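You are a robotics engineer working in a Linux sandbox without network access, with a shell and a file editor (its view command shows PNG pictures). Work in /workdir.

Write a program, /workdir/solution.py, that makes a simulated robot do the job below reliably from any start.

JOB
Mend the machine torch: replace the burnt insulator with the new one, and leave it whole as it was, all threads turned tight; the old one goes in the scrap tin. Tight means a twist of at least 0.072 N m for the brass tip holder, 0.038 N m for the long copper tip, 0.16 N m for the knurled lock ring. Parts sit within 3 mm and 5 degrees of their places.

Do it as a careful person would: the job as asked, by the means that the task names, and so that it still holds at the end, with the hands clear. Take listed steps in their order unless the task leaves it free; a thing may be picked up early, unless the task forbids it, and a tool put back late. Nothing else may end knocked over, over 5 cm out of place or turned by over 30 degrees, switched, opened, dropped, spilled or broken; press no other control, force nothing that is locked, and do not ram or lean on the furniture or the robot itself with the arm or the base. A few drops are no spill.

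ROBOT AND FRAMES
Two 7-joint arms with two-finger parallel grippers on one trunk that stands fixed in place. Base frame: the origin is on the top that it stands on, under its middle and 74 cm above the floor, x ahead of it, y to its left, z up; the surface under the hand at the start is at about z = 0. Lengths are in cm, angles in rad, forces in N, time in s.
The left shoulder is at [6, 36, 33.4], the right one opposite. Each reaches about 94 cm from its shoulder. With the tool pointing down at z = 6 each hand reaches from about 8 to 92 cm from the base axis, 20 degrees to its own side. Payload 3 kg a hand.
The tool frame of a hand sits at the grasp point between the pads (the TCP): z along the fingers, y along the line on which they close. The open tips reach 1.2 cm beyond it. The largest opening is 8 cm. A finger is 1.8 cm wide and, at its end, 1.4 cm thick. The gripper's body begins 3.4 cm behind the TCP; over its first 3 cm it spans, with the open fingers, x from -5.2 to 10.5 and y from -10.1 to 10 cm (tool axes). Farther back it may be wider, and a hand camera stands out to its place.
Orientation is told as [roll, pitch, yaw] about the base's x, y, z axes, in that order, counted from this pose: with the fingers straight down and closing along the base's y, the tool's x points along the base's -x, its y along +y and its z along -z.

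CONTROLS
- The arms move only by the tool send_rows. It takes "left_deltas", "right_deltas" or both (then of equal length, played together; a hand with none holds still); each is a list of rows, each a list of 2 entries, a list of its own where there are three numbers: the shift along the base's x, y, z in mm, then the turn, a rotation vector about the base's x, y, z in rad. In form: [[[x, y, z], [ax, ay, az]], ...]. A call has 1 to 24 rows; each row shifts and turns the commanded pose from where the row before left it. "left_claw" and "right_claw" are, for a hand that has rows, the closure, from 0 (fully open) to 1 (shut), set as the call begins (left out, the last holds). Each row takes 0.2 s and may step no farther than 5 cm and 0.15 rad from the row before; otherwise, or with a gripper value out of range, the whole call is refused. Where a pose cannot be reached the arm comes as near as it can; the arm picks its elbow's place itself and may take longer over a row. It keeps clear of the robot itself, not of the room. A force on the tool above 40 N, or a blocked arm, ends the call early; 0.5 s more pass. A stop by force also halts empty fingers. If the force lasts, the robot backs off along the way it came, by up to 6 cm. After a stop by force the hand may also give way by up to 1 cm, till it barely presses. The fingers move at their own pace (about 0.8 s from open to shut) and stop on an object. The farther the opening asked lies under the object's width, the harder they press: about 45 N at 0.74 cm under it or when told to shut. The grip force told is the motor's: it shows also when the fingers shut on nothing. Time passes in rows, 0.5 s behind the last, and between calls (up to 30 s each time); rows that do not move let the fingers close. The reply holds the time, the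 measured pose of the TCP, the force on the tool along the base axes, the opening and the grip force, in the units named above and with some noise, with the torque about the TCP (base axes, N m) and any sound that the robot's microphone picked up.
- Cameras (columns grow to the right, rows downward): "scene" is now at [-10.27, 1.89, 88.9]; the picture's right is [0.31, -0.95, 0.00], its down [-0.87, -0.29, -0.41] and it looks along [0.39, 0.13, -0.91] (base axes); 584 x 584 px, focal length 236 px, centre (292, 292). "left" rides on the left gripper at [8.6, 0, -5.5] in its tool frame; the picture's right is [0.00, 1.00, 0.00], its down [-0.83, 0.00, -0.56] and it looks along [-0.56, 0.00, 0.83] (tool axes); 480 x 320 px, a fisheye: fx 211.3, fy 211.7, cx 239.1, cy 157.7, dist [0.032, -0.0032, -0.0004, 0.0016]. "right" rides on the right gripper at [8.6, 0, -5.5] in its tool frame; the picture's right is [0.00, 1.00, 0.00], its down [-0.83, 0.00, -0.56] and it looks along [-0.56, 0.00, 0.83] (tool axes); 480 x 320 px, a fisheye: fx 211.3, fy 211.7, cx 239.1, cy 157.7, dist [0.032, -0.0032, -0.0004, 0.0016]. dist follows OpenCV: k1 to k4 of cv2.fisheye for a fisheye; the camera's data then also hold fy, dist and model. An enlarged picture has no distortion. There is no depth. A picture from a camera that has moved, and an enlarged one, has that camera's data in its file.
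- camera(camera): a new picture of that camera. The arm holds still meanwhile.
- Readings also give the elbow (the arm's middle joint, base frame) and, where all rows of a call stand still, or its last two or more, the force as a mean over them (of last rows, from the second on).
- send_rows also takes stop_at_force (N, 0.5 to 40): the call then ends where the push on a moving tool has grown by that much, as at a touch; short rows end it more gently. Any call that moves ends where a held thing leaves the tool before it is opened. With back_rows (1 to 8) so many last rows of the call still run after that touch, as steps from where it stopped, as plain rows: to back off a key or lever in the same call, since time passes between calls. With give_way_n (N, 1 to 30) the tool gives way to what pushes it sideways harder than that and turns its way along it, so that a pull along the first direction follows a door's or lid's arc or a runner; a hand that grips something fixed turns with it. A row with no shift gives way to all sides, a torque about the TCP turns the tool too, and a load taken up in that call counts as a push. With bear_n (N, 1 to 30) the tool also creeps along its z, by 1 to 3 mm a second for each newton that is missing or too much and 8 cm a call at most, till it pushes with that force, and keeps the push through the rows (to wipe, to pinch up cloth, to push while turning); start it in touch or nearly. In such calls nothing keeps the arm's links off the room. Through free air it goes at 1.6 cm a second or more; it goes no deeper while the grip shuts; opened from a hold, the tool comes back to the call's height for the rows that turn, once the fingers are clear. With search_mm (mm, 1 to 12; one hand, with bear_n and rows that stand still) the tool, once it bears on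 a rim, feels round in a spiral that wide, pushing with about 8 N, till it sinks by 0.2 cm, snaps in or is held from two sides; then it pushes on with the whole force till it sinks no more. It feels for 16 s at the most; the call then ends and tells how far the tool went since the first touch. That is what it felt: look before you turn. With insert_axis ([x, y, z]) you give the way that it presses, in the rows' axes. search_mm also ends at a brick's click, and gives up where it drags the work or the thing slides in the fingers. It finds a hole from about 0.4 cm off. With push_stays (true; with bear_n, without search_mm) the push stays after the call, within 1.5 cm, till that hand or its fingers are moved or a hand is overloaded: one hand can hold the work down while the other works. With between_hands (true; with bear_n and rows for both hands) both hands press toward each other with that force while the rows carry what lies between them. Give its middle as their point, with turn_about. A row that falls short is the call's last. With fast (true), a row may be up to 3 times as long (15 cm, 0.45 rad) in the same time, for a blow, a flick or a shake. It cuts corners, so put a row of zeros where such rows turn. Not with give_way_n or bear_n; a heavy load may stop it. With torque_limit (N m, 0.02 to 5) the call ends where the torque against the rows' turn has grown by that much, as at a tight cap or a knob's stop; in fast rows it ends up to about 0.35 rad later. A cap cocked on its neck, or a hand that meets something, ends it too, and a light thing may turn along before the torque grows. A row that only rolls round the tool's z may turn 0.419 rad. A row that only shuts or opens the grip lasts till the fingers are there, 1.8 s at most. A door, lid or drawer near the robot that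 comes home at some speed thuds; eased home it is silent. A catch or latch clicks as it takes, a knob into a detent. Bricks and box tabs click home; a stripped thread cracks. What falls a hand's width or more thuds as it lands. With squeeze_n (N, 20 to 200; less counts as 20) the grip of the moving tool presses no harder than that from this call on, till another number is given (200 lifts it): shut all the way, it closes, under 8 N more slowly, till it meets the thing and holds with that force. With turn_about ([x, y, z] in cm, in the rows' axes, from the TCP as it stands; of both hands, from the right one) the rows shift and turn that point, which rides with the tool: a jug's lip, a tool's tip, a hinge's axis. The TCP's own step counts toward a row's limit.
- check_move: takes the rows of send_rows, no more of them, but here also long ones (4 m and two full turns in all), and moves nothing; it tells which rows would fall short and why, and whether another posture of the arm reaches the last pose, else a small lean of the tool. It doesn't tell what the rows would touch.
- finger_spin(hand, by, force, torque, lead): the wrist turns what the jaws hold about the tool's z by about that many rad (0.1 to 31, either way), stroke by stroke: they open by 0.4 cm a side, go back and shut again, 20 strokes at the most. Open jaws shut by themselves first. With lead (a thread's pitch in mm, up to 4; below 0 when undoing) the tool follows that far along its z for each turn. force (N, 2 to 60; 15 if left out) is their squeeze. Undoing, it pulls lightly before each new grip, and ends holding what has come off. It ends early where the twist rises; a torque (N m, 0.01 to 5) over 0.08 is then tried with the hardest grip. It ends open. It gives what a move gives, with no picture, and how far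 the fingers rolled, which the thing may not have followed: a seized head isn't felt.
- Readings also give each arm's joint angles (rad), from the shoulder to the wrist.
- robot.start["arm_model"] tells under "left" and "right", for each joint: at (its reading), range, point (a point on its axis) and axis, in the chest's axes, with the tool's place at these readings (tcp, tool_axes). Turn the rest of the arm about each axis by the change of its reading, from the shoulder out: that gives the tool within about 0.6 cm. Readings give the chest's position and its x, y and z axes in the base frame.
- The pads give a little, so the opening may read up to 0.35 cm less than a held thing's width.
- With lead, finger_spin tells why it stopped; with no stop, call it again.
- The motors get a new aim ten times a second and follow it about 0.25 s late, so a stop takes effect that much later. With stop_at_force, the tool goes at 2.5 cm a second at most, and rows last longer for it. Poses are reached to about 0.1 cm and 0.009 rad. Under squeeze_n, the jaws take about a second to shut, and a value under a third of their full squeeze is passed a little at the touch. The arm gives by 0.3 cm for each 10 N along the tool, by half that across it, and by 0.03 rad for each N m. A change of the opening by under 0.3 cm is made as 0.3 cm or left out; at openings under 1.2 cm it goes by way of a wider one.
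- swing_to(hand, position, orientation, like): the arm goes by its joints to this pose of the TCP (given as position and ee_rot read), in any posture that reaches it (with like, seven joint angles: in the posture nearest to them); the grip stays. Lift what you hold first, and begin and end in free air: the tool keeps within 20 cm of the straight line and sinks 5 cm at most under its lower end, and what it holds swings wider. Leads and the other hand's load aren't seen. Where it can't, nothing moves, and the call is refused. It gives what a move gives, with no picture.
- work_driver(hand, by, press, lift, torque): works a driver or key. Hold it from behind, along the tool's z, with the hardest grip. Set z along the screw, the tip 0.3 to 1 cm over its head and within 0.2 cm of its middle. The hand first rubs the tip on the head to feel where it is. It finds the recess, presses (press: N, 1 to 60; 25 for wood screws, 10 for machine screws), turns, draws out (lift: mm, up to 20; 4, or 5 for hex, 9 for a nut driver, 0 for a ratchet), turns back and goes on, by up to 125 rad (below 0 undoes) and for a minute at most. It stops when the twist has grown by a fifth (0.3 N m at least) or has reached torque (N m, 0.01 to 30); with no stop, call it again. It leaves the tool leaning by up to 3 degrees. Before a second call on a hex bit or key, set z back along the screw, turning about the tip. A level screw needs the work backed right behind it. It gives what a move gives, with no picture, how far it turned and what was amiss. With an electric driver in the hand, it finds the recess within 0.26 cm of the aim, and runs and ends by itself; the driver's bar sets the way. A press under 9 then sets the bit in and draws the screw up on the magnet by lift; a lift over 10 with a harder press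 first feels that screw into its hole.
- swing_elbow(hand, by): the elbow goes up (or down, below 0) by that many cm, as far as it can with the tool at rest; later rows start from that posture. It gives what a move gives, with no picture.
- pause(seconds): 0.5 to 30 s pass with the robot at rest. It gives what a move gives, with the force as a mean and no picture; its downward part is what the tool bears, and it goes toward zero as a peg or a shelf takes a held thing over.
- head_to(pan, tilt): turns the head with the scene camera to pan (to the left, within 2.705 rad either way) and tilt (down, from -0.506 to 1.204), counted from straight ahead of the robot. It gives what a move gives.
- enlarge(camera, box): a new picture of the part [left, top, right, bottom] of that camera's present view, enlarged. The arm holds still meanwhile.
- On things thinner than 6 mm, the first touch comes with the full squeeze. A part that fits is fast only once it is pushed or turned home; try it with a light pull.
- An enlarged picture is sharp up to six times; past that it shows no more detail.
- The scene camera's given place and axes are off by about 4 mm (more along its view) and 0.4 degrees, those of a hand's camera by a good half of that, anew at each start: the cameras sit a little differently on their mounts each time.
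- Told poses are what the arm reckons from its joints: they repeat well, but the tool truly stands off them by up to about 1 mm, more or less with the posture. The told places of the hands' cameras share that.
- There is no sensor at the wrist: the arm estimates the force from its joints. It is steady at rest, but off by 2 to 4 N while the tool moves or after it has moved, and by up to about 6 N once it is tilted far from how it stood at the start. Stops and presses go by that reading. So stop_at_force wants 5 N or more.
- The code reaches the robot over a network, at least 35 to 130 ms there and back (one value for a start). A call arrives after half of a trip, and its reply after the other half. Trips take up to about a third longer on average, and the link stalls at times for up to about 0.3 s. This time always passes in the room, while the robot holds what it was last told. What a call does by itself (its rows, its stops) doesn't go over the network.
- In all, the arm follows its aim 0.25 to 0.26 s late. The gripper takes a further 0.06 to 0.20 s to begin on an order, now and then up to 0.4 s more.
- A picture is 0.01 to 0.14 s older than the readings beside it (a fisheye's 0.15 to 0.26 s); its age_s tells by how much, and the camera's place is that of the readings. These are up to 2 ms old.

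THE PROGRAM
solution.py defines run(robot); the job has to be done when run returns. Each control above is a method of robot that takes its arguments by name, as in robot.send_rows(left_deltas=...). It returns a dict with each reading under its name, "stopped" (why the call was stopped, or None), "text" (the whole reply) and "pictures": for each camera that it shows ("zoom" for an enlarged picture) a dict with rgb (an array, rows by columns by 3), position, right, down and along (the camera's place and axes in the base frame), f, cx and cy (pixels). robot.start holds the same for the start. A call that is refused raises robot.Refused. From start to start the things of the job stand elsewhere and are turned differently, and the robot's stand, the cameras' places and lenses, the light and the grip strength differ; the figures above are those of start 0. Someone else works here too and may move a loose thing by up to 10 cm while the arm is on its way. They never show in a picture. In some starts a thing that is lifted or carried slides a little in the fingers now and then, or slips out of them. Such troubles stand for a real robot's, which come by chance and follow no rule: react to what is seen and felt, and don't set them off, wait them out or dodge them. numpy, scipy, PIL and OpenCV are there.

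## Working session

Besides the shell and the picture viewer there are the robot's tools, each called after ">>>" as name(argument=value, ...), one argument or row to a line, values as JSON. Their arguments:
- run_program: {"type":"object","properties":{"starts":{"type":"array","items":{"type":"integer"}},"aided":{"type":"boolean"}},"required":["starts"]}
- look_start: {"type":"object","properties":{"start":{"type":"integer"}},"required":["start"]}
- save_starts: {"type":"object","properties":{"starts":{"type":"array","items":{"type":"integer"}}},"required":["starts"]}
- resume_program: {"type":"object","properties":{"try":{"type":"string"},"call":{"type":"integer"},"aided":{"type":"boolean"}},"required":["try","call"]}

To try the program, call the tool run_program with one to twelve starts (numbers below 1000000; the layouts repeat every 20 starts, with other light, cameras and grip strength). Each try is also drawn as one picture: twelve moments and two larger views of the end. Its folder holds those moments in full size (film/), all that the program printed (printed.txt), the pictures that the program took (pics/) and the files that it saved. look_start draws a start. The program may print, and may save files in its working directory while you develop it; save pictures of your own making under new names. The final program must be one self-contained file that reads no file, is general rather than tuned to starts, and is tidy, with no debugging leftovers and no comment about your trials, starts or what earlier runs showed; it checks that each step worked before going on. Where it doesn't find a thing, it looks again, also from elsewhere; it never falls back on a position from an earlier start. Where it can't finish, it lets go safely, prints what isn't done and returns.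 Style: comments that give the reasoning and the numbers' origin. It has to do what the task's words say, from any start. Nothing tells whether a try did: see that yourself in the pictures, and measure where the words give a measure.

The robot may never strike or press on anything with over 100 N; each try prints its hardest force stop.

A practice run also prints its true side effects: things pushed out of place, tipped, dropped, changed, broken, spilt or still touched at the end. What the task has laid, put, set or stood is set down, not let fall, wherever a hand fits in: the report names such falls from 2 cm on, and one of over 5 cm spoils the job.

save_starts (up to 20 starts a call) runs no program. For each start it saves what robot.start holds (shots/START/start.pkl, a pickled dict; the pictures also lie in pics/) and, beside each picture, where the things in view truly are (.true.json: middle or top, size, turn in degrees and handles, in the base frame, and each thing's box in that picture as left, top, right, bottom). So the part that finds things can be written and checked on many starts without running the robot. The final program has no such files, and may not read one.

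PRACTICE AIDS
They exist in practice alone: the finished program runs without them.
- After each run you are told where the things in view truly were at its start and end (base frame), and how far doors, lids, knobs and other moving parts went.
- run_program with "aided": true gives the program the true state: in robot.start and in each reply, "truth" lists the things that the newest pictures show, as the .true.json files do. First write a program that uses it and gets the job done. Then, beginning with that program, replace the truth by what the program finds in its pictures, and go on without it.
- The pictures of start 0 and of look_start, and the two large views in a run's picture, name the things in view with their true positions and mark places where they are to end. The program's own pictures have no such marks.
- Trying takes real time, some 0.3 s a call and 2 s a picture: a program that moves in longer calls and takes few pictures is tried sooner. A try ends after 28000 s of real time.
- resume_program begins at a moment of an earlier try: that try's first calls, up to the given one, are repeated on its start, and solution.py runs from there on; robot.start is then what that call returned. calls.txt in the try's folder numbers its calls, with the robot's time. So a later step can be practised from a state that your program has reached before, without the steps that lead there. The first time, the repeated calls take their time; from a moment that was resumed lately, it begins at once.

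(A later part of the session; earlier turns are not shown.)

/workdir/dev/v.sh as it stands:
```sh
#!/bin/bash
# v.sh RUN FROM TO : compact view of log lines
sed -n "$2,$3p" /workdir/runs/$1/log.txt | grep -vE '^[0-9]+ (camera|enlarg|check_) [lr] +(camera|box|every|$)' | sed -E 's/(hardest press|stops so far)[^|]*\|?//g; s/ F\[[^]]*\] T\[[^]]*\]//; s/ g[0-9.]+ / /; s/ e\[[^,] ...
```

>>> run_program(
  starts=[24,48,32,36,46,49,50,51,53,54,57,39],
  aided=true,
)

```text
start 24: the program ran to its end; ended at 1439 s after 850 calls; force stops 0; side effects: none; picture: runs/038_start24/film.png
truly, at the start (base frame, cm): new insulator middle [16.3, 5.0, 0.5], turned 64.0 degrees; long copper nozzle middle [32.0, 8.0, 9.8], turned -90.0 degrees; long copper tip middle [32.0, 8.0, 12.5], turned -90.0 degrees; knurled lock ring middle [32.0, 8.0, 5.4], turned -90.0 degrees; scrap tin top [26.5, 26.5, 0.4], turned -70.0 degrees; torch leaflet middle [55.2, 3.8, 13.3], turned -93.0 degrees; scrap tin middle [26.5, 26.5, 1.5], turned -70.0 degrees
truly, at the end (base frame, cm): gas diffuser middle [32.0, 8.0, 8.8], turned 64.0 degrees; long copper nozzle middle [32.0, 8.0, 9.8], turned -179.0 degrees; brass tip holder middle [32.0, 8.0, 10.7], turned -126.0 degrees; long copper tip middle [32.0, 8.0, 12.5], turned -126.0 degrees; knurled lock ring middle [32.0, 8.0, 5.4], turned -179.0 degrees; burnt insulator middle [26.6, 26.8, 0.9], turned -91.0 degrees; scrap tin top [26.5, 26.5, 0.4], turned -70.0 degrees; mug middle [66.0, 56.0, 4.8], turned 50.0 degrees
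The torch is mended and tight, and the burnt insulator is in the tin.

start 48: the program ran to its end; ended at 781 s after 468 calls; force stops 0; side effects: tr burnt was dropped, not set down; picture: runs/038_start48/film.png
truly, at the start (base frame, cm): new insulator middle [33.6, -18.9, 0.5], turned 87.0 degrees; long copper nozzle middle [32.0, 8.0, 9.8], turned -90.0 degrees; long copper tip middle [32.0, 8.0, 12.5], turned -90.0 degrees; knurled lock ring middle [32.0, 8.0, 5.4], turned -90.0 degrees; scrap tin top [36.0, 23.0, 0.4], turned -121.0 degrees; torch leaflet middle [62.1, 13.0, 13.3], turned -102.0 degrees; scrap tin middle [36.0, 23.0, 1.5], turned -121.0 degrees; mug middle [66.0, 56.0, 4.8], turned 50.0 degrees
truly, at the end (base frame, cm): new insulator middle [33.6, -18.9, 0.5], turned 87.0 degrees; gas diffuser middle [21.0, -1.0, 0.8], turned -162.0 degrees; long copper nozzle middle [37.1, -5.1, 4.4], turned -91.0 degrees; brass tip holder middle [16.6, 10.3, 0.8], turned 80.0 degrees; long copper tip middle [18.4, 10.0, 0.8], turned 80.0 degrees; knurled lock ring middle [37.0, -5.1, 0.9], turned 47.0 degrees; burnt insulator middle [33.4, 16.0, 0.5], turned -125.0 degrees; scrap tin top [36.0, 23.0, 0.4], turned -121.0 degrees; mug middle [66.0, 56.0, 4.8], turned 50.0 degrees; torch leaflet middle [62.1, 13.0, 13.3], turned -102.0 degrees
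Stopped, as the right hand cannot get at the burnt insulator. Not done: scrap the burnt insulator, fit the new insulator, fit the gas diffuser, fit the tip holder, tighten the tip holder, tighten the tip, fit the nozzle, tighten the lock ring, clear the hands.

start 32: the program ran to its end; ended at 1390 s after 845 calls; force stops 0; side effects: none; picture: runs/038_start32/film.png
truly, at the start (base frame, cm): new insulator middle [31.3, -15.4, 0.5], turned -176.0 degrees; long copper nozzle middle [27.0, -2.0, 9.8], turned -90.0 degrees; long copper tip middle [27.0, -2.0, 12.5], turned -90.0 degrees; knurled lock ring middle [27.0, -2.0, 5.4], turned -90.0 degrees; scrap tin top [28.6, 17.0, 0.4], turned -57.0 degrees; torch leaflet middle [55.3, -11.2, 13.3], turned -106.0 degrees; mug middle [61.0, 46.0, 4.8], turned 50.0 degrees; scrap tin middle [28.6, 17.0, 1.5], turned -57.0 degrees
truly, at the end (base frame, cm): gas diffuser middle [27.0, -2.0, 8.8], turned 178.0 degrees; long copper nozzle middle [27.0, -2.0, 9.8], turned -37.0 degrees; brass tip holder middle [27.0, -2.0, 10.7], turned 137.0 degrees; long copper tip middle [27.0, -2.0, 12.5], turned 137.0 degrees; knurled lock ring middle [27.0, -2.0, 5.4], turned 35.0 degrees; burnt insulator middle [28.4, 17.1, 0.9], turned -39.0 degrees; scrap tin top [28.6, 17.0, 0.4], turned -57.0 degrees; mug middle [61.0, 46.0, 4.8], turned 50.0 degrees; torch leaflet middle [55.3, -11.2, 13.3], turned -106.0 degrees
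The torch is mended and tight, and the burnt insulator is in the tin.

start 36: the program ran to its end; ended at 1476 s after 881 calls; force stops 0; side effects: none; picture: runs/038_start36/film.png
truly, at the start (base frame, cm): new insulator middle [25.2, -22.7, 0.5], turned -105.0 degrees; long copper nozzle middle [32.0, -12.0, 9.8], turned -90.0 degrees; long copper tip middle [32.0, -12.0, 12.5], turned -90.0 degrees; knurled lock ring middle [32.0, -12.0, 5.4], turned -90.0 degrees; scrap tin top [21.8, 13.0, 0.4], turned -90.0 degrees; torch leaflet middle [51.7, -4.0, 13.3], turned -90.0 degrees
truly, at the end (base frame, cm): gas diffuser middle [32.0, -12.0, 8.8], turned 92.0 degrees; long copper nozzle middle [32.0, -12.0, 9.8], turned 101.0 degrees; brass tip holder middle [32.0, -12.0, 10.7], turned 77.0 degrees; long copper tip middle [32.0, -12.0, 12.5], turned 77.0 degrees; knurled lock ring middle [32.0, -12.0, 5.4], turned 117.0 degrees; burnt insulator middle [21.6, 13.1, 0.9], turned -177.0 degrees; scrap tin top [21.8, 13.0, 0.4], turned -90.0 degrees; mug middle [66.0, 36.0, 4.8], turned 50.0 degrees
The torch is mended and tight, and the burnt insulator is in the tin.

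start 46: the program ran to its end; ended at 1499 s after 956 calls; force stops 0; side effects: none; picture: runs/038_start46/film.png
truly, at the start (base frame, cm): new insulator middle [32.1, -21.9, 0.5], turned -70.0 degrees; long copper nozzle middle [27.0, -12.0, 9.8], turned -90.0 degrees; long copper tip middle [27.0, -12.0, 12.5], turned -90.0 degrees; knurled lock ring middle [27.0, -12.0, 5.4], turned -90.0 degrees; scrap tin top [22.7, 15.4, 0.4], turned -107.0 degrees; torch leaflet middle [57.3, -9.0, 13.3], turned -94.0 degrees; mug middle [61.0, 36.0, 4.8], turned 50.0 degrees
truly, at the end (base frame, cm): gas diffuser middle [27.0, -12.0, 8.8], turned -106.0 degrees; long copper nozzle middle [27.0, -12.0, 9.8], turned -174.0 degrees; brass tip holder middle [27.0, -12.0, 10.7], turned 43.0 degrees; knurled lock ring middle [27.0, -12.0, 5.4], turned -131.0 degrees; burnt insulator middle [22.7, 15.7, 0.9], turned 5.0 degrees; scrap tin top [22.7, 15.4, 0.4], turned -107.0 degrees; mug middle [61.0, 36.0, 4.8], turned 50.0 degrees; torch leaflet middle [57.3, -9.0, 13.3], turned -94.0 degrees
The torch is mended and tight, and the burnt insulator is in the tin.

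start 49: the program ran to its end; ended at 1453 s after 896 calls; force stops 1, the hardest at 67 N; side effects: none; picture: runs/038_start49/film.png
truly, at the start (base frame, cm): new insulator middle [28.9, -24.9, 0.5], turned -65.0 degrees; long copper nozzle middle [32.0, -2.0, 9.8], turned -90.0 degrees; long copper tip middle [32.0, -2.0, 12.5], turned -90.0 degrees; knurled lock ring middle [32.0, -2.0, 5.4], turned -90.0 degrees; scrap tin top [25.0, 20.4, 0.4], turned -106.0 degrees; torch leaflet middle [59.1, -7.3, 13.3], turned -78.0 degrees; mug middle [66.0, 46.0, 4.8], turned 50.0 degrees
truly, at the end (base frame, cm): gas diffuser middle [32.0, -2.0, 8.8], turned 177.0 degrees; long copper nozzle middle [32.0, -2.0, 9.8], turned 178.0 degrees; brass tip holder middle [32.0, -2.0, 10.7], turned 53.0 degrees; long copper tip middle [32.0, -2.0, 12.5], turned 53.0 degrees; knurled lock ring middle [32.0, -2.0, 5.4], turned -180.0 degrees; burnt insulator middle [25.3, 20.2, 0.9], turned -98.0 degrees; scrap tin top [25.0, 20.4, 0.4], turned -106.0 degrees; mug middle [66.0, 46.0, 4.8], turned 50.0 degrees
The torch is mended and tight, and the burnt insulator is in the tin.

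start 50: the program ran to its end; ended at 1396 s after 892 calls; force stops 0; side effects: none; picture: runs/038_start50/film.png
truly, at the start (base frame, cm): new insulator middle [19.6, -2.7, 0.5], turned -177.0 degrees; long copper nozzle middle [32.0, -2.0, 9.8], turned -90.0 degrees; long copper tip middle [32.0, -2.0, 12.5], turned -90.0 degrees; knurled lock ring middle [32.0, -2.0, 5.4], turned -90.0 degrees; scrap tin top [21.5, 15.8, 0.4], turned -111.0 degrees; torch leaflet middle [57.9, -0.1, 13.3], turned -94.0 degrees; mug middle [66.0, 46.0, 4.8], turned 50.0 degrees
truly, at the end (base frame, cm): gas diffuser middle [32.0, -2.0, 8.8], turned -155.0 degrees; long copper nozzle middle [32.0, -2.0, 9.8], turned -163.0 degrees; brass tip holder middle [32.0, -2.0, 10.7], turned 176.0 degrees; long copper tip middle [32.0, -2.0, 12.5], turned 176.0 degrees; knurled lock ring middle [32.0, -2.0, 5.4], turned -167.0 degrees; burnt insulator middle [21.7, 16.1, 0.9], turned 27.0 degrees; scrap tin top [21.5, 15.8, 0.4], turned -111.0 degrees; mug middle [66.0, 46.0, 4.8], turned 50.0 degrees
The torch is mended and tight, and the burnt insulator is in the tin.

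start 51: the program ran to its end; ended at 1426 s after 854 calls; force stops 0; side effects: none; picture: runs/038_start51/film.png
truly, at the start (base frame, cm): new insulator middle [29.8, -18.3, 0.5], turned -86.0 degrees; long copper nozzle middle [32.0, -2.0, 9.8], turned -90.0 degrees; long copper tip middle [32.0, -2.0, 12.5], turned -90.0 degrees; knurled lock ring middle [32.0, -2.0, 5.4], turned -90.0 degrees; scrap tin top [22.0, 12.1, 0.4], turned -126.0 degrees; torch leaflet middle [59.6, -3.8, 13.3], turned -108.0 degrees; mug middle [66.0, 46.0, 4.8], turned 50.0 degrees
truly, at the end (base frame, cm): gas diffuser middle [32.0, -2.0, 8.8], turned 178.0 degrees; long copper nozzle middle [32.0, -2.0, 9.8], turned 173.0 degrees; brass tip holder middle [32.0, -2.0, 10.7], turned -5.0 degrees; long copper tip middle [32.0, -2.0, 12.5], turned -5.0 degrees; knurled lock ring middle [32.0, -2.0, 5.4], turned 172.0 degrees; burnt insulator middle [22.2, 12.5, 0.9], turned 34.0 degrees; scrap tin top [22.0, 12.1, 0.4], turned -126.0 degrees; mug middle [66.0, 46.0, 4.8], turned 50.0 degrees
The torch is mended and tight, and the burnt insulator is in the tin.

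start 53: the program ran to its end; ended at 1855 s after 1105 calls; force stops 0; side effects: none; picture: runs/038_start53/film.png
truly, at the start (base frame, cm): new insulator middle [36.4, -16.3, 0.5], turned 116.0 degrees; long copper nozzle middle [32.0, -7.0, 9.8], turned -90.0 degrees; long copper tip middle [32.0, -7.0, 12.5], turned -90.0 degrees; knurled lock ring middle [32.0, -7.0, 5.4], turned -90.0 degrees; scrap tin top [23.7, 10.6, 0.4], turned -82.0 degrees; torch leaflet middle [52.8, 6.6, 13.3], turned -92.0 degrees
truly, at the end (base frame, cm): gas diffuser middle [32.0, -7.0, 8.8], turned 176.0 degrees; long copper nozzle middle [32.0, -7.0, 9.8], turned -134.0 degrees; brass tip holder middle [32.0, -7.0, 10.7], turned -164.0 degrees; long copper tip middle [32.0, -7.0, 12.5], turned -164.0 degrees; knurled lock ring middle [32.0, -7.0, 5.4], turned -135.0 degrees; burnt insulator middle [23.9, 10.3, 0.9], turned 103.0 degrees; scrap tin top [23.7, 10.6, 0.4], turned -82.0 degrees; mug middle [66.0, 41.0, 4.8], turned 50.0 degrees
The torch is mended and tight, and the burnt insulator is in the tin.

start 54: the program ran to its end; ended at 1833 s after 1065 calls; force stops 0; side effects: none; picture: runs/038_start54/film.png
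truly, at the start (base frame, cm): new insulator middle [17.8, -13.5, 0.5], turned -145.0 degrees; long copper nozzle middle [32.0, -7.0, 9.8], turned -90.0 degrees; long copper tip middle [32.0, -7.0, 12.5], turned -90.0 degrees; knurled lock ring middle [32.0, -7.0, 5.4], turned -90.0 degrees; scrap tin top [39.2, 13.6, 0.4], turned -70.0 degrees; mug middle [66.0, 41.0, 4.8], turned 50.0 degrees; torch leaflet middle [61.5, -2.1, 13.3], turned -80.0 degrees; scrap tin middle [39.2, 13.6, 1.5], turned -70.0 degrees
truly, at the end (base frame, cm): gas diffuser middle [31.9, -7.0, 8.8], turned 177.0 degrees; long copper nozzle middle [32.0, -7.0, 9.8], turned -134.0 degrees; brass tip holder middle [32.0, -7.0, 10.7], turned 169.0 degrees; long copper tip middle [32.0, -7.0, 12.5], turned 169.0 degrees; knurled lock ring middle [32.0, -7.0, 5.4], turned -28.0 degrees; burnt insulator middle [39.6, 13.5, 0.9], turned -167.0 degrees; scrap tin top [39.8, 13.8, 0.4], turned -66.0 degrees; mug middle [66.0, 41.0, 4.8], turned 50.0 degrees
The torch is mended and tight, and the burnt insulator is in the tin.

start 57: the program ran to its end; ended at 1222 s after 656 calls; force stops 0; side effects: none; picture: runs/038_start57/film.png
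truly, at the start (base frame, cm): new insulator middle [24.0, -19.6, 0.5], turned 143.0 degrees; long copper nozzle middle [32.0, -12.0, 9.8], turned -90.0 degrees; long copper tip middle [32.0, -12.0, 12.5], turned -90.0 degrees; knurled lock ring middle [32.0, -12.0, 5.4], turned -90.0 degrees; scrap tin top [44.6, 12.4, 0.4], turned -101.0 degrees; torch leaflet middle [55.3, -22.3, 13.3], turned -77.0 degrees; scrap tin middle [44.6, 12.4, 1.5], turned -101.0 degrees; mug middle [66.0, 36.0, 4.8], turned 50.0 degrees
truly, at the end (base frame, cm): gas diffuser middle [32.0, -12.0, 8.8], turned -180.0 degrees; long copper nozzle middle [32.0, -12.0, 9.8], turned -134.0 degrees; brass tip holder middle [32.0, -12.0, 10.7], turned 110.0 degrees; long copper tip middle [32.0, -12.0, 12.5], turned 110.0 degrees; knurled lock ring middle [32.0, -12.0, 5.4], turned -15.0 degrees; burnt insulator middle [44.5, 12.4, 0.9], turned -73.0 degrees; scrap tin top [44.6, 12.4, 0.4], turned -101.0 degrees; torch leaflet middle [55.3, -22.3, 13.3], turned -77.0 degrees; mug middle [66.0, 36.0, 4.8], turned 50.0 degrees
The torch is mended and tight, and the burnt insulator is in the tin.

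start 39: the program ran to its end; ended at 1757 s after 1175 calls; force stops 0; side effects: none; picture: runs/038_start39/film.png
truly, at the start (base frame, cm): new insulator middle [29.6, -14.7, 0.5], turned -78.0 degrees; long copper nozzle middle [27.0, 3.0, 9.8], turned -90.0 degrees; knurled lock ring middle [27.0, 3.0, 5.4], turned -90.0 degrees; scrap tin top [29.7, 19.4, 0.4], turned -85.0 degrees; torch leaflet middle [50.2, 14.6, 13.3], turned -85.0 degrees; mug middle [61.0, 51.0, 4.8], turned 50.0 degrees; scrap tin middle [29.7, 19.4, 1.5], turned -85.0 degrees
truly, at the end (base frame, cm): gas diffuser middle [27.0, 3.0, 8.8], turned -21.0 degrees; long copper nozzle middle [27.0, 3.0, 9.8], turned 159.0 degrees; brass tip holder middle [27.0, 3.0, 10.7], turned 171.0 degrees; long copper tip middle [27.0, 3.0, 12.5], turned 171.0 degrees; knurled lock ring middle [27.0, 3.0, 5.4], turned 157.0 degrees; burnt insulator middle [29.9, 19.9, 0.9], turned -45.0 degrees; scrap tin top [29.7, 19.4, 0.4], turned -85.0 degrees; mug middle [61.0, 51.0, 4.8], turned 50.0 degrees; torch leaflet middle [50.2, 14.6, 13.3], turned -85.0 degrees
The torch is mended and tight, and the burnt insulator is in the tin.
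```

```bash
cd /workdir; m=$(grep -n 'passed its limit' runs/038_start49/log.txt | head -1 | cut -d: -f1); W=220 dev/v.sh 038_start49 $((m-12)) $((m+1)); sed -n "${m}p" runs/038_start49/log.txt | cut -c1-200; head -$m runs/038_start49/log.txt | grep -oE '(noz|hol|dif|new|old)\[[^]]*\] y[-0-9]* t[0-9]*' | tac | awk -F[ '!s[$1]++' | tr '\n' ' '; echo; echo == 54;  m=$(grep -n 'tin\[39.[4-9]' runs/038_start54/log.txt | head -1 | cut -d: -f1); W=200 dev/v.sh 038_start54 $((m-7)) $((m))
```

```text
# grips r tip [32.91,-6.85,1.85] ((0.00,-0.52)) 4.04 6.10 -0.60 0 -> ()
# grips l tip [32.91,-6.85,1.85] ((0.00,0.87)) 4.04 6.10 -0.60 0 -> ()
# grips r tip [32.91,-6.85,1.85] ((0.00,0.87)) 4.04 6.10 -0.60 0 -> ()
# grips l tip [32.91,-6.85,1.85] ((0.00,0.00)) -0.67 6.10 -0.60 0 -> ([33.38,-7.22,2.35,-0.67,0.0])
# >> pick l tip ([33.38,-7.22,2.35,-0.67,0.0]) (0.60,4.70)
509 l t825.8 p[24.0,-3.99,35.95] (0.001 0.002) w6.1 E[2,38,66] Q[0.9,-0.4,0.2,2.4,0.1,1.1,1.1] 
511 l t829.8 p[33.36,-7.22,8.56] (-0.003 -0.674) w6.1 E[16,21,60] Q[0.9,0.3,0.1,2.4,-0.1,0.4,0.4] 
512 l t833.9 p[33.36,-7.21,2.3] (-0.003 -0.674) w6.1 E[19,17,57] Q[1.0,0.5,0.0,2.3,-0.1,0.3,0.4] stop_at_force=8 
# feel_to 2.35 8 -> True
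513 l t840.0 p[34.1,-6.35,2.35] (0.002 -0.656) w1.97 E[19,18,57] Q[1.0,0.5,0.0,2.3,-0.1,0.3,0.4] squeeze_n=22 hol[33.5,-5.9,1.8] y-131 t89
514 l t841.1 p[34.18,-6.21,2.39] (0.005 -0.654) w1.67 E[19,18,57] Q[0.9,0.5,0.0,2.3,-0.1,0.3,0.4] STOP3:the force on the tool passed ihol[33.7,-5.8,1.8] y-122 t89
# !! pick Setback the left arm did not get to [33. -7. 5.] (STOP3:the force on the tool passed i
514 send_r l t841.1 p[34.18,-6.21,2.39] e[0.013,0.005,-0.654] F[1.4,-0.6,2.6] T[0.24,-0.23,0.14] w1.67 g18.7 E[19,18,57] Q[0.9,0.5,0.0,2.3,-0.1,0.3,0.4]  stops so far: 1, the hardest at 67 N|stopped i
hol[33.7,-5.8,1.8] y-122 t89 dif[32.0,-2.0,8.8] y178 t0 new[32.0,-2.0,7.5] y-92 t0 old[25.3,20.2,0.9] y-98 t0 noz[20.1,-10.0,4.4] y-162 t0 
== 54
# >> lift_elbow
623 swing_ r t1079.9 p[21.29,9.01,17.51] (0.875 2.677) w2.62 E[11,-20,62] Q[1.0,0.3,0.5,2.2,-1.0,1.3,-0.6] ELB
625 r t1085.7 p[25.98,5.96,10.29] (-0.803 0.606) w2.62 E[-6,-14,54] Q[2.3,0.7,-0.9,2.8,0.3,-0.6,0.8] noz[26.0,6.0,11.3] y124 t1 ring[26.2,6.1,6.8] y-127 t1
626 r t1087.2 p[26.0,5.99,9.51] (-0.803 0.608) w2.62 E[-8,-13,52] Q[2.4,0.8,-0.9,2.8,0.2,-0.6,1.0] stop_at_force=6 right hand out of reach, approached as far as the arm can: row 4 (row 4: the arm woul
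627 r t1088.3 p[25.99,6.0,9.47] (-0.803 0.608) w2.62 E[-8,-13,52] Q[2.4,0.8,-0.9,2.8,0.2,-0.6,1.0] stop_at_force=6 right hand out of reach, approached as far as the arm can: row 2 (row 2: the arm woul
# feel_to 4.06 6 -> False
628 r t1089.5 p[25.99,6.0,9.47] (-0.803 0.608) w4.03 E[-8,-13,52] Q[2.4,0.8,-0.9,2.8,0.2,-0.6,1.0] noz[31.4,6.2,1.5] y87 t97 ring[28.7,6.1,1.9] y-92 t90 old[39.6,13.5,0.9] y-167 t180 tin[39.8,13.8,1.5
```

```bash
cd /workdir && ls dev && wc -l dev/p*.py && cat dev/build.sh && cat dev/p1_geometry.py
```

```text
__pycache__
build.sh
ed.py
exp.sh
hooks.py
ikp.py
job.py
job_aided_old.py
kin.py
ld.py
lg.sh
lib.py
mont.py
p1_geometry.py
p2_vision.py
p3_arm.py
p4_job.py
pk.py
q.py
sol_aided.py
sum.py
trailer.py
tweak.py
tweak_slips.py
v.sh
v1
v2
v3
v4
v5
v7
vis.py
wrap.py
  258 dev/p1_geometry.py
  212 dev/p2_vision.py
  229 dev/p3_arm.py
  682 dev/p4_job.py
   10 dev/pk.py
 1391 total
#!/bin/bash
cd /workdir; python - "$1" <<'P'
import sys
parts=[open(f'dev/{n}.py').read().strip('\n') for n in ('p1_geometry','p2_vision','p3_arm','p4_job')]
s='\n\n\n'.join(parts)+'\n'
if sys.argv[1]=='dev': s+=open('dev/trailer.py').read()
open('solution.py','w').write(s); compile(s,'solution.py','exec')
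P
"""Mend the machine torch: swap its burnt insulator for the new one and scrap the old.

From the neck up the torch is: insulator and gas diffuser (both loose on a stem), tip
holder (screwed on, the tip screwed into it), nozzle (loose) and lock ring (screwed on
over the nozzle's flange). The parts come off from the top, wait on the table and go
back in the reverse order. The tip stays in its holder and the ring on its nozzle.

One arm does all the work on the torch, so only that arm needs the torch's axis to a
fraction of a millimetre. The other carries what lies out of the first one's reach.

Lengths are in cm, angles in rad, forces in N, twists in N m. A hand's pose is the array
[x, y, z, yaw, pitch]. The sizes of things are measured from pictures and by touch.
"""
import contextlib
import itertools

import cv2
import numpy as np
from scipy.spatial.transform import Rotation

UP = np.array([0.0, 0.0, 1.0])
TURN = 2 * np.pi


class Setback(Exception):
    """A step has not worked; the text says why."""


# ---------------------------------------------------------------- geometry

def unit(v):
    return v / np.linalg.norm(v, axis=-1, keepdims=True)


def wrap(angle):
    return (angle + np.pi) % TURN - np.pi


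def at(xy, z):
    return np.array([xy[0], xy[1], z], float)


def pose(xy, z, yaw, pitch=0.0):
    return np.array([xy[0], xy[1], z, yaw, pitch], float)


def raised(p, z):
    """The same pose at another height."""
    return pose(p, z, p[3], p[4])


def line(a, b, step=4.0, turn=0.14):
    """Poses from a (left out) to b, within a row's limits of 5 cm and 0.15 rad."""
    n = max(np.linalg.norm(b[:3] - a[:3]) / step, np.linalg.norm(b[3:] - a[3:]) / turn)
    return list(np.linspace(a, b, max(1, int(np.ceil(n))) + 1)[1:])


def gap(a, b):
    """How far apart two poses are; a radian moves the hand's ends by 10 cm."""
    return np.linalg.norm((a - b) * [1, 1, 1, 10, 10])


def tool_axes(yaw, pitch):
    """The tool's x, y, z as columns. A positive pitch lifts the camera's side."""
    return Rotation.from_euler("yz", [pitch, yaw]).as_matrix() * [-1, 1, -1]


def lattice(xs, ys, zs):
    return np.stack(np.meshgrid(xs, ys, zs), -1).reshape(-1, 3).astype(float)


def around(reach, step):
    """The offsets from -reach to reach, zero among them."""
    n = round(reach / step)
    return np.arange(-n, n + 1) * step


def local(points, place):
    """Coordinates along and across a thing that stands at place = (x, y, yaw)."""
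    d, c, s = points[..., :2] - place[:2], np.cos(place[2]), np.sin(place[2])
    return d @ [c, s], d @ [-s, c]


def placed(points, places):
    """A thing's own points in the base frame, for each of the places (x, y, yaw)."""
    x, y, yaw = places.T[..., None]
    c, s, (a, b, z) = np.cos(yaw), np.sin(yaw), points.T
    return np.stack(np.broadcast_arrays(x + c * a - s * b, y + s * a + c * b, z), -1)


# ---------------------------------------------------------------- the things

# Colour tests. They take log(red/green), log(blue/green) and log(green), each less the
# table's, which cancels a camera's cast and exposure. Each bound lies about halfway
# between the table (0, 0, 0) and the material, whose usual values are given.
def is_green(a, b, light):
    return (a < -0.25) & (b < 0.1)  # (-0.55, -0.25)


def is_copper(a, b, light):
    return (a > 0.25) & (b < -0.2)  # (0.5, -0.6)


def is_brass(a, b, light):
    return (a > 0.05) & (b < -0.3)  # (0.2, -0.8); copper passes too


def is_red(a, b, light):
    return (a > 0.25) & (b > -0.1)  # (0.55, 0.2)


def is_blue(a, b, light):
    return (a < 0.05) & (b > 0.25)  # (-0.15, 0.5)


def is_white(a, b, light):
    return (a > -0.25) & (b > 0.08) & (light > -0.4)  # (-0.08, 0.16, 0.3)


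def is_burnt(a, b, light):
    return (a > -0.02) & (a < 0.25) & (b < 0.2) & (light < -0.7)  # (0.1, 0.05, -1.2 and less)


SPARE = 1.4  # the open fingers pass a part by 0.7 on each side


class Part:
    """A round part of the torch.

    profile: (height, radius) from its foot up; bore: the radius of its hole;
    seat: the height of its foot when it is set on the torch; hold: the TCP's height over
    its foot; widths: the least and the most that the gripper reads when it holds the part;
    sag: how much lower than its foot's due place something of it may hang;
    droop: the slope of its axis when it lies on its side.
    """

    def __init__(self, name, profile, bore, seat, colour=None, hold=0.0, widths=(0, 0), sag=0.0, droop=0.0):
        self.name, self.profile, self.bore, self.seat = name, np.array(profile, float), bore, seat
        self.colour, self.hold, self.widths, self.sag, self.droop = colour, hold, widths, sag, droop
        self.height, self.radius = self.profile.max(0)
        self.hang = hold + sag
        self.opening = widths[1] + SPARE

    def fills(self, points, axis):
        """Which of the points, counted from the foot, lie in the part's material."""
        along = points @ axis
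        across = np.linalg.norm(points - along[..., None] * axis, axis=-1)
        wall = np.interp(along, *self.profile.T, left=0, right=0)
        return (across >= self.bore) & (across < wall - 0.03)


# The short parts are held with the finger tips (1.2 beyond the TCP) just over their foot.
OLD = Part("burnt insulator", [(0, 0.96), (1.0, 0.96)], 0.58, 7.0, is_burnt, 1.4, (1.6, 2.1), 0.5)
NEW = Part("new insulator", [(0, 0.96), (1.0, 0.96)], 0.58, 7.0, is_green, 1.4, (1.6, 2.1), 0.5)
DIFFUSER = Part("gas diffuser", [(0, 0.95), (1.6, 0.95)], 0.57, 8.0, is_white, 1.45, (1.6, 2.1), 1.0)
HOLDER = Part("tip holder", [(0, 0.85), (2.2, 0.85), (2.2, 0.47), (3.6, 0.47), (4.4, 0.29)],
              0, 10.15, is_brass, 1.5, (1.35, 1.95), 1.5)
# The nozzle has the loose lock ring round its foot. It is held on its straight wall with its
# top 0.8 under the gripper's body; the ring sags by 0.9, and it can slide by 4 and still hang on.
NOZZLE = Part("nozzle", [(0, 1.87), (1.7, 1.87), (1.7, 1.28), (6.4, 1.28), (8.8, 1.03)],
              0.81, 5.4, is_copper, 5.9, (2.0, 2.85), 4.9, 0.12)
# Two outlines that are only looked at: the ring alone, and ring and nozzle screwed down.
RING = Part("lock ring", [(0, 1.87), (1.7, 1.87)], 1.28, 4.55, widths=(3.4, 4.1))
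TORCH = Part("torch", [(0, 1.85), (1.7, 1.85), (1.7, 1.28), (7.25, 1.28), (9.65, 1.03)], 0.81, 4.55)


class Thread:
    """A screwed part and the strokes that turn it.

    home: the height of its foot when it is tight; tight, loose: the height of the grip then
    and when it is just off; started: the turns made in putting it on;
    slant: the hand's pitch; rolls: the ends of a stroke, as yaws from the arm's heading.
    """

    def __init__(self, part, home, tight, loose, lead, started, slant, opening, rolls):
        self.part, self.home, self.tight, self.loose, self.lead = part, home, tight, loose, lead
        self.started, self.slant, self.opening, self.rolls = started, slant, opening, rolls
        self.turns = (loose - tight) / lead

    def grip(self, axis, yaw, z):
        """A slanted hand stays 0.3 back, which keeps its body 0.5 clear of the nozzle."""
        back = 0.3 * tool_axes(yaw, self.slant)[:, 2] * (self.slant > 0)
        return np.r_[at(axis, z) - back, yaw, self.slant]

    def sweep(self, axis, yaws, z, rise=0.0):
        """Poses round the axis from the first yaw (left out) to the second."""
        n = max(1, int(np.ceil(abs(yaws[1] - yaws[0]) / 0.145)))
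        return [self.grip(axis, *p) for p in np.linspace([yaws[0], z], [yaws[1], z + rise], n + 1)[1:]]


# The fingers are too short to reach the ring from above, past the nozzle. Slanted by 50 degrees
# the hand has the nozzle's top between its body and its camera, and can sweep a third of a turn.
RING_THREAD = Thread(RING, 4.55, 5.4, 6.3, 0.15, 0.0, np.radians(50), 4.9, (0.4, 2.5))
HOLDER_THREAD = Thread(HOLDER, 9.6, 11.1, 11.65, 0.125, 0.67, 0.0, 2.9, (-1.25, 2.94))

NECK_TOP, STEM_TOP = 7.1, 10.5  # how high the lock ring may sit, and the end of the stud on the bare stem
TIP_GRIP = 13.25  # here the pads are on the tip alone, 0.25 over the holder
PLATE, BLOCK, TIN = (4.5, 6.0, 1.0), (2.4, 2.4, 2.7), (6.0, 5.0, 3.0)  # half sides and top
BOLTS = lattice([-3.2, 3.2], [-4.7, 4.7], [1.4])  # the tops of those in the plate
TIN_FLOOR = 0.4
LEAFLET_HALF, LEAFLET_TOP, LEAFLET_DEPTH, LEAFLET_LEAN = 21.0, 26.5, 19.3, 0.53


def shell(low, high, gap=1.0):
    """Points on the faces of a box."""
    points = lattice(*[np.linspace(a, b, int(np.ceil((b - a) / gap)) + 1) for a, b in zip(low, high)])
    return points[(np.isclose(points, low) | np.isclose(points, high)).any(1)]


# The hand in tool axes: the gripper's body in two steps, the box on its back, the camera
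# and the wrist.
HAND = np.vstack([shell([-1.9, -10.3, -6], [1.9, 10.3, -3.6]), shell([-2.8, -10.5, -11], [2.8, 10.5, -6], 2),
                  shell([-5.3, -2, -8.6], [-3, 2, -4.8]), shell([7.5, -1.3, -8.6], [11, 1.3, -5.3]),
                  shell([-4.5, -4.5, -27], [4.5, 4.5, -11], 2.5)])


def finger_points(opening):
    w = opening / 2
    finger = np.vstack([shell([-0.9, w, -0.8], [0.9, w + 1.4, 1.2], 0.7),
                        shell([-1.1, w + 0.8, -3.6], [1.1, w + 2.6, -1.6])])
    return np.vstack([finger, finger * [1, -1, 1]])


def hand_depth(pitch):
    """How high the TCP has to be for the hand to clear the table by 0.15 at that pitch."""
    return 0.15 - (np.vstack([HAND, finger_points(0)]) @ tool_axes(0, pitch)[2]).min()


# Obstacles are functions that give, for points, a lower bound of the distance from them.
def post(xy, radius, top):
    xy = np.array(xy[:2], float)
    return lambda p: np.maximum(np.linalg.norm(p[..., :2] - xy, axis=-1) - radius, p[..., 2] - top)


def rod(part, foot, axis):
    def distance(p):
        along = (p - foot) @ axis
        across = np.linalg.norm(p - foot - along[..., None] * axis, axis=-1)
        return np.max([across - part.radius, -along, along - part.height], 0)
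    return distance


def slab(place, size, hollow=False):
    def distance(p):
        a, b = local(p, place)
        out = np.maximum(np.abs(a) - size[0], np.abs(b) - size[1])
        return np.maximum(np.abs(out + 0.3) - 0.3 if hollow else out, p[..., 2] - size[2])
    return distance


def easel(place):
    """The leaflet, by the middle of its foot line; it leans back towards its own +y."""
    def distance(p):
        a, b = local(p, place)
        face = (LEAFLET_LEAN * p[..., 2] - b) / np.hypot(1, LEAFLET_LEAN)
        return np.max([np.abs(a) - LEAFLET_HALF, face, p[..., 2] - LEAFLET_TOP, b - LEAFLET_DEPTH], 0)
    return distance
```

```bash
cd /workdir && cat dev/p3_arm.py
```

```text
# ---------------------------------------------------------------- one arm

NEAR, FAR = 31.0, 75.0  # from its base, an arm reaches the table upright between these
# The torch is fixed to the bench, whose right end stands against a wall 65 from it. An elbow
# measures 10 from its joint; 3 more are kept. Till the torch is found, it gets 8 past its shoulder.
WALL, ELBOW_ROOM = 65 - 10 - 3, 8


class Arm:
    """One arm with its gripper and camera. aim is the commanded pose, which rows count from."""

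    def __init__(self, robot, side):
        self.robot, self.side = robot, side
        self.sign = 1 if side == "left" else -1
        self.model = robot.start["arm_model"][side]
        self.base = np.array(self.model["point"][0][:2])
        self.wrist = np.sort(self.sign * np.array(self.model["range"][6]))
        self.least_y = self.base[1] - ELBOW_ROOM if side == "right" else -np.inf  # of the elbow
        self.ease = 0.4 if side == "right" else 0.0  # the third joint's angle that best keeps off the wall
        self.opening, self.load = 8.0, None
        self.offset = 0.0  # of the load's axis from the TCP, along the tool's x
        self.barred = []  # poses at which the arm has fallen short
        self.eye_error, self.wood, self.mount = np.zeros(3), 0.0, None
        self.read(robot.start)
        self.adopt()

    def read(self, reply):
        self.pos = np.array(reply[self.side + "_position"])
        self.axes = Rotation.from_euler("xyz", reply[self.side + "_ee_rot"]).as_matrix() * [-1, 1, -1]
        self.width, self.joints = reply[self.side + "_width"], reply[self.side + "_joint angles"]
        self.reply = reply

    def adopt(self, near=None):
        """Take the measured pose as the aim, as the robot does after a stop.

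        The yaw counts on past half a turn, as the wrist joint does; near tells which turn.
        """
        if near is None:
            near = self.heading(self.pos) + self.sign * self.joints[6]
        yaw = near + wrap(np.arctan2(-self.axes[0, 1], self.axes[1, 1]) - near)
        self.aim = np.r_[self.pos, yaw, np.arctan2(self.axes[2, 0], -self.axes[2, 2])]
        self.aim_axes = self.axes

    def heading(self, xy):
        return np.arctan2(xy[1] - self.base[1], xy[0] - self.base[0])

    def reach(self, points):
        return np.linalg.norm(points[..., :2] - self.base, axis=-1)

    def roll_range(self, xy):
        """The yaws that keep the wrist 0.3 from its stops, as (least, most)."""
        return self.heading(xy) + self.wrist + [0.3, -0.3]

    def may_reach(self, p):
        """A first, cheap test, by the wrist's place 21 behind the TCP."""
        least, most = self.roll_range(p)
        return least < p[3] < most and NEAR < self.reach(p[:3] - 21 * tool_axes(*p[3:])[:, 2]) < FAR

    def skeleton(self, joints):
        """A point on each joint's axis and the TCP; the joints' axes and the tool's three."""
        model = self.model
        points, axes = np.vstack([model["point"], model["tcp"]]), np.vstack([model["axis"], model["tool_axes"]])
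        for k in range(6, -1, -1):
            turn = Rotation.from_rotvec(axes[k] * (joints[k] - model["at"][k])).as_matrix().T
            points[k:], axes[k:] = points[k] + (points[k:] - points[k]) @ turn, axes[k:] @ turn
        return points + self.robot.start["chest position"], axes

    def elbows(self, poses):
        """Where the elbow will be at each pose, to 2: the arm follows by the least change of its joints."""
        joints = np.array(self.joints)
        for p in poses:
            for share in (0.5, 1, 1):
                points, axes = self.skeleton(joints)
                miss = np.r_[p[:3] - points[7], Rotation.from_matrix(tool_axes(*p[3:]) @ axes[7:]).as_rotvec()]
                jacobian = np.c_[np.cross(axes[:7], points[7] - points[:7]), axes[:7]].T
                joints += share * np.linalg.pinv(jacobian) @ miss
            yield points[3]

    def off_wall(self, poses, slack=0.0):
        """Whether the elbow keeps its distance from the wall on that way, or at least gets no nearer."""
        now, *then = (y for _, y, _ in self.elbows([self.aim, *poses]))
        return all(y > min(self.least_y, now - 0.3) - slack for y in then)

    def rows(self, poses):
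        """Rows through the poses, rounded as the robot rounds them, and where they lead."""
        pos, axes, rows = self.aim[:3], self.aim_axes, []
        for p in poses:
            shift = np.round((p[:3] - pos) * 10, 1)
            turn = np.round(Rotation.from_matrix(tool_axes(*p[3:]) @ axes.T).as_rotvec(), 3)
            turn *= np.abs(turn).max() > 0.0015  # a resting row stays one
            pos, axes = pos + shift / 10, Rotation.from_rotvec(turn).as_matrix() @ axes
            rows.append([shift.tolist(), turn.tolist()])
        return rows, pos, axes

    def can(self, stops):
        """Whether the arm can follow straight lines through the stops."""
        lines = list(zip([self.aim, *stops], stops))
        barred = [q for q in self.barred if gap(q, self.aim) > 3]  # it has to get away from one
        if any(gap(p, q) < 2.5 for q in barred for a, b in lines for p in line(a, b, 2.0)):
            return False
        poses = [p for a, b in lines for p in line(a, b, 99, 2.0)]
        reply = self.robot.check_move(**{self.side + "_deltas": self.rows(poses)[0]})
        return "fall short" not in reply["text"] and self.off_wall(self.path(stops, 4.0))

    def play(self, poses, opening=None, **options):
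        """Go through the poses, a row each. False if the arm stopped or fell short."""
        if opening is not None:
            self.opening = opening
        for k in range(0, len(poses), 24):
            batch = poses[k:k + 24]
            if not self.off_wall(batch, 1.0):  # a way that was just good as planned still passes
                self.lift_elbow()
                if not self.off_wall(batch, 1.0):
                    raise Setback("the elbow would meet the wall")
            rows, pos, axes = self.rows(batch)
            order = {self.side + "_deltas": rows, self.side + "_claw": 1 - self.opening / 8}
            self.read(self.robot.send_rows(**order, **options))
            arrived = not self.reply["stopped"] and "out of reach" not in self.reply["text"]
            if arrived:
                self.aim, self.aim_axes = np.r_[pos, batch[-1][3:]], axes
            else:
                self.adopt(batch[len(batch) // 2][3])
            if self.load and "left the tool" in self.reply["text"]:
                self.shut()  # that is also told of a part that has only slid; the width decides
                raise Setback(f"the {self.load.name} has slid in the fingers")
            if self.load and self.width < 0.5:
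                name, self.load = self.load.name, None
                raise Setback(f"the {name} has slipped out of the fingers")
            if not arrived:
                return False
        return True

    def path(self, stops, step):
        """Straight lines through the stops; a resting row at each keeps the arm from cutting it."""
        return [p for a, b in zip([self.aim, *stops], stops) if np.abs(b - a).max() > 0.01
                for p in line(a, b, step) + [b]]

    def follow(self, poses, opening=None):
        if not self.play(poses, opening):
            why = self.reply["stopped"] or "out of reach"
            if "force" not in why:
                self.barred.append(self.aim)
            raise Setback(f"the {self.side} arm did not get to {poses[-1][:3].round()} ({why})")

    def go(self, goal, step=4.0):
        self.follow(self.path([goal], step))

    def rise(self, z, step=4.0):
        self.go(raised(self.aim, max(z, self.aim[2])), step=step)

    def feel_to(self, z, force, opening=None, slack=0.6):
        """Go down or up to z, or until the push has grown by force. True if within slack of z.

        The force reading jumps by up to 4 N as the arm sets off, so one early stop proves nothing.
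        """
        goal = raised(self.aim, z)
        for _ in range(2):
            self.play([self.aim, *line(self.aim, goal, 0.4), goal], opening, stop_at_force=force)
            if abs(self.pos[2] - z) < 0.6:
                break
        return abs(self.pos[2] - z) < slack

    def shut(self, squeeze=22):
        """Grip; 22 N hold a part against some 18 N along the fingers, and then let it slide."""
        self.play([self.aim], 0.0, squeeze_n=squeeze)

    def open(self, opening=None):
        """Let go; if no opening is given, one that leaves the usual room round what is held."""
        self.load = None
        self.play([self.aim], opening or min(self.width + SPARE, 8.0))

    def expect(self, part, widths=None):
        """Make sure that the shut fingers have the part between them."""
        least, most = widths or part.widths
        if not least < self.width < most:
            raise Setback(f"the fingers do not find the {part.name}")

    def lift_elbow(self):
        self.read(self.robot.swing_elbow(hand=self.side, by=20))
        self.adopt(self.aim[3])

    def straighten(self):
        """Rolling the hand swings the elbow sideways, and long ways then swing it farther. The third
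        joint tells by how much. Beyond 1.1 the elbow may not come back the way it went."""
        if abs(self.joints[2]) > 0.5:
            self.lift_elbow()
        if abs(self.joints[2]) > 1.1:
            self.untwist()

    def untwist(self):
        """Swing to the same pose with the third joint's turn given to the first, which shares its axis
        when the upper arm is upright. A swing may stray far and sink by 5, and a load hangs by up to 7,
        so it is made that high over the leaflet, or as high as the wall allows."""
        heights = np.linspace(max(self.aim[2], LEAFLET_TOP + 13), self.aim[2], 8)
        self.play(next(filter(self.off_wall, (self.path([raised(self.aim, z)], 3.0) for z in heights))))
        q = self.joints
        order = dict(hand=self.side, position=self.pos.tolist(), orientation=list(self.reply[self.side + "_ee_rot"]),
                     like=[q[0] + q[2] - self.ease, q[1], self.ease, q[3], 0.0, q[5], q[6]])
        for _ in range(4):
            with contextlib.suppress(self.robot.Refused):  # its planner does not find the way every time
                self.read(self.robot.swing_to(**order))
                return self.adopt()

    def view(self, picture):
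        return View(picture, self.axes @ self.eye_error, self.wood)

    def look(self):
        picture = self.robot.camera(camera=self.side)["pictures"][self.side]
        if self.mount is None:
            self.mount = self.view(picture)  # the same camera, in tool axes
            self.mount.eye, self.mount.axes = (self.mount.eye - self.pos) @ self.axes, self.mount.axes @ self.axes
        view = self.view(picture)
        if np.isscalar(self.wood):
            # The middle of the picture looks at the table's working area, which is mostly bare.
            table = lattice(np.arange(14, 38), np.arange(-20, 20), [0])
            self.wood = view.wood = np.median(view.sample(view.colours(), table[view.shows(table)]), 0)
        return view

    def zoom(self, part, foot, margin):
        """An enlarged picture that takes in the part and a margin round it."""
        r = part.radius + margin
        box = foot + lattice([-r, r], [-r, r], [0, part.height])
        pixels = self.mount.project((box - self.pos) @ self.axes)
        low, high, size = pixels.min(0), pixels.max(0), self.mount.rgb.shape[1::-1]
        half = np.clip((high - low).max() / 2, 40, 110)  # under 80 pixels it shows no more
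        middle = np.clip((low + high) / 2, half, np.array(size) - half)
        box = [int(v) for v in np.r_[middle - half, middle + half]]
        return self.view(self.robot.enlarge(camera=self.side, box=box)["pictures"]["zoom"])
```

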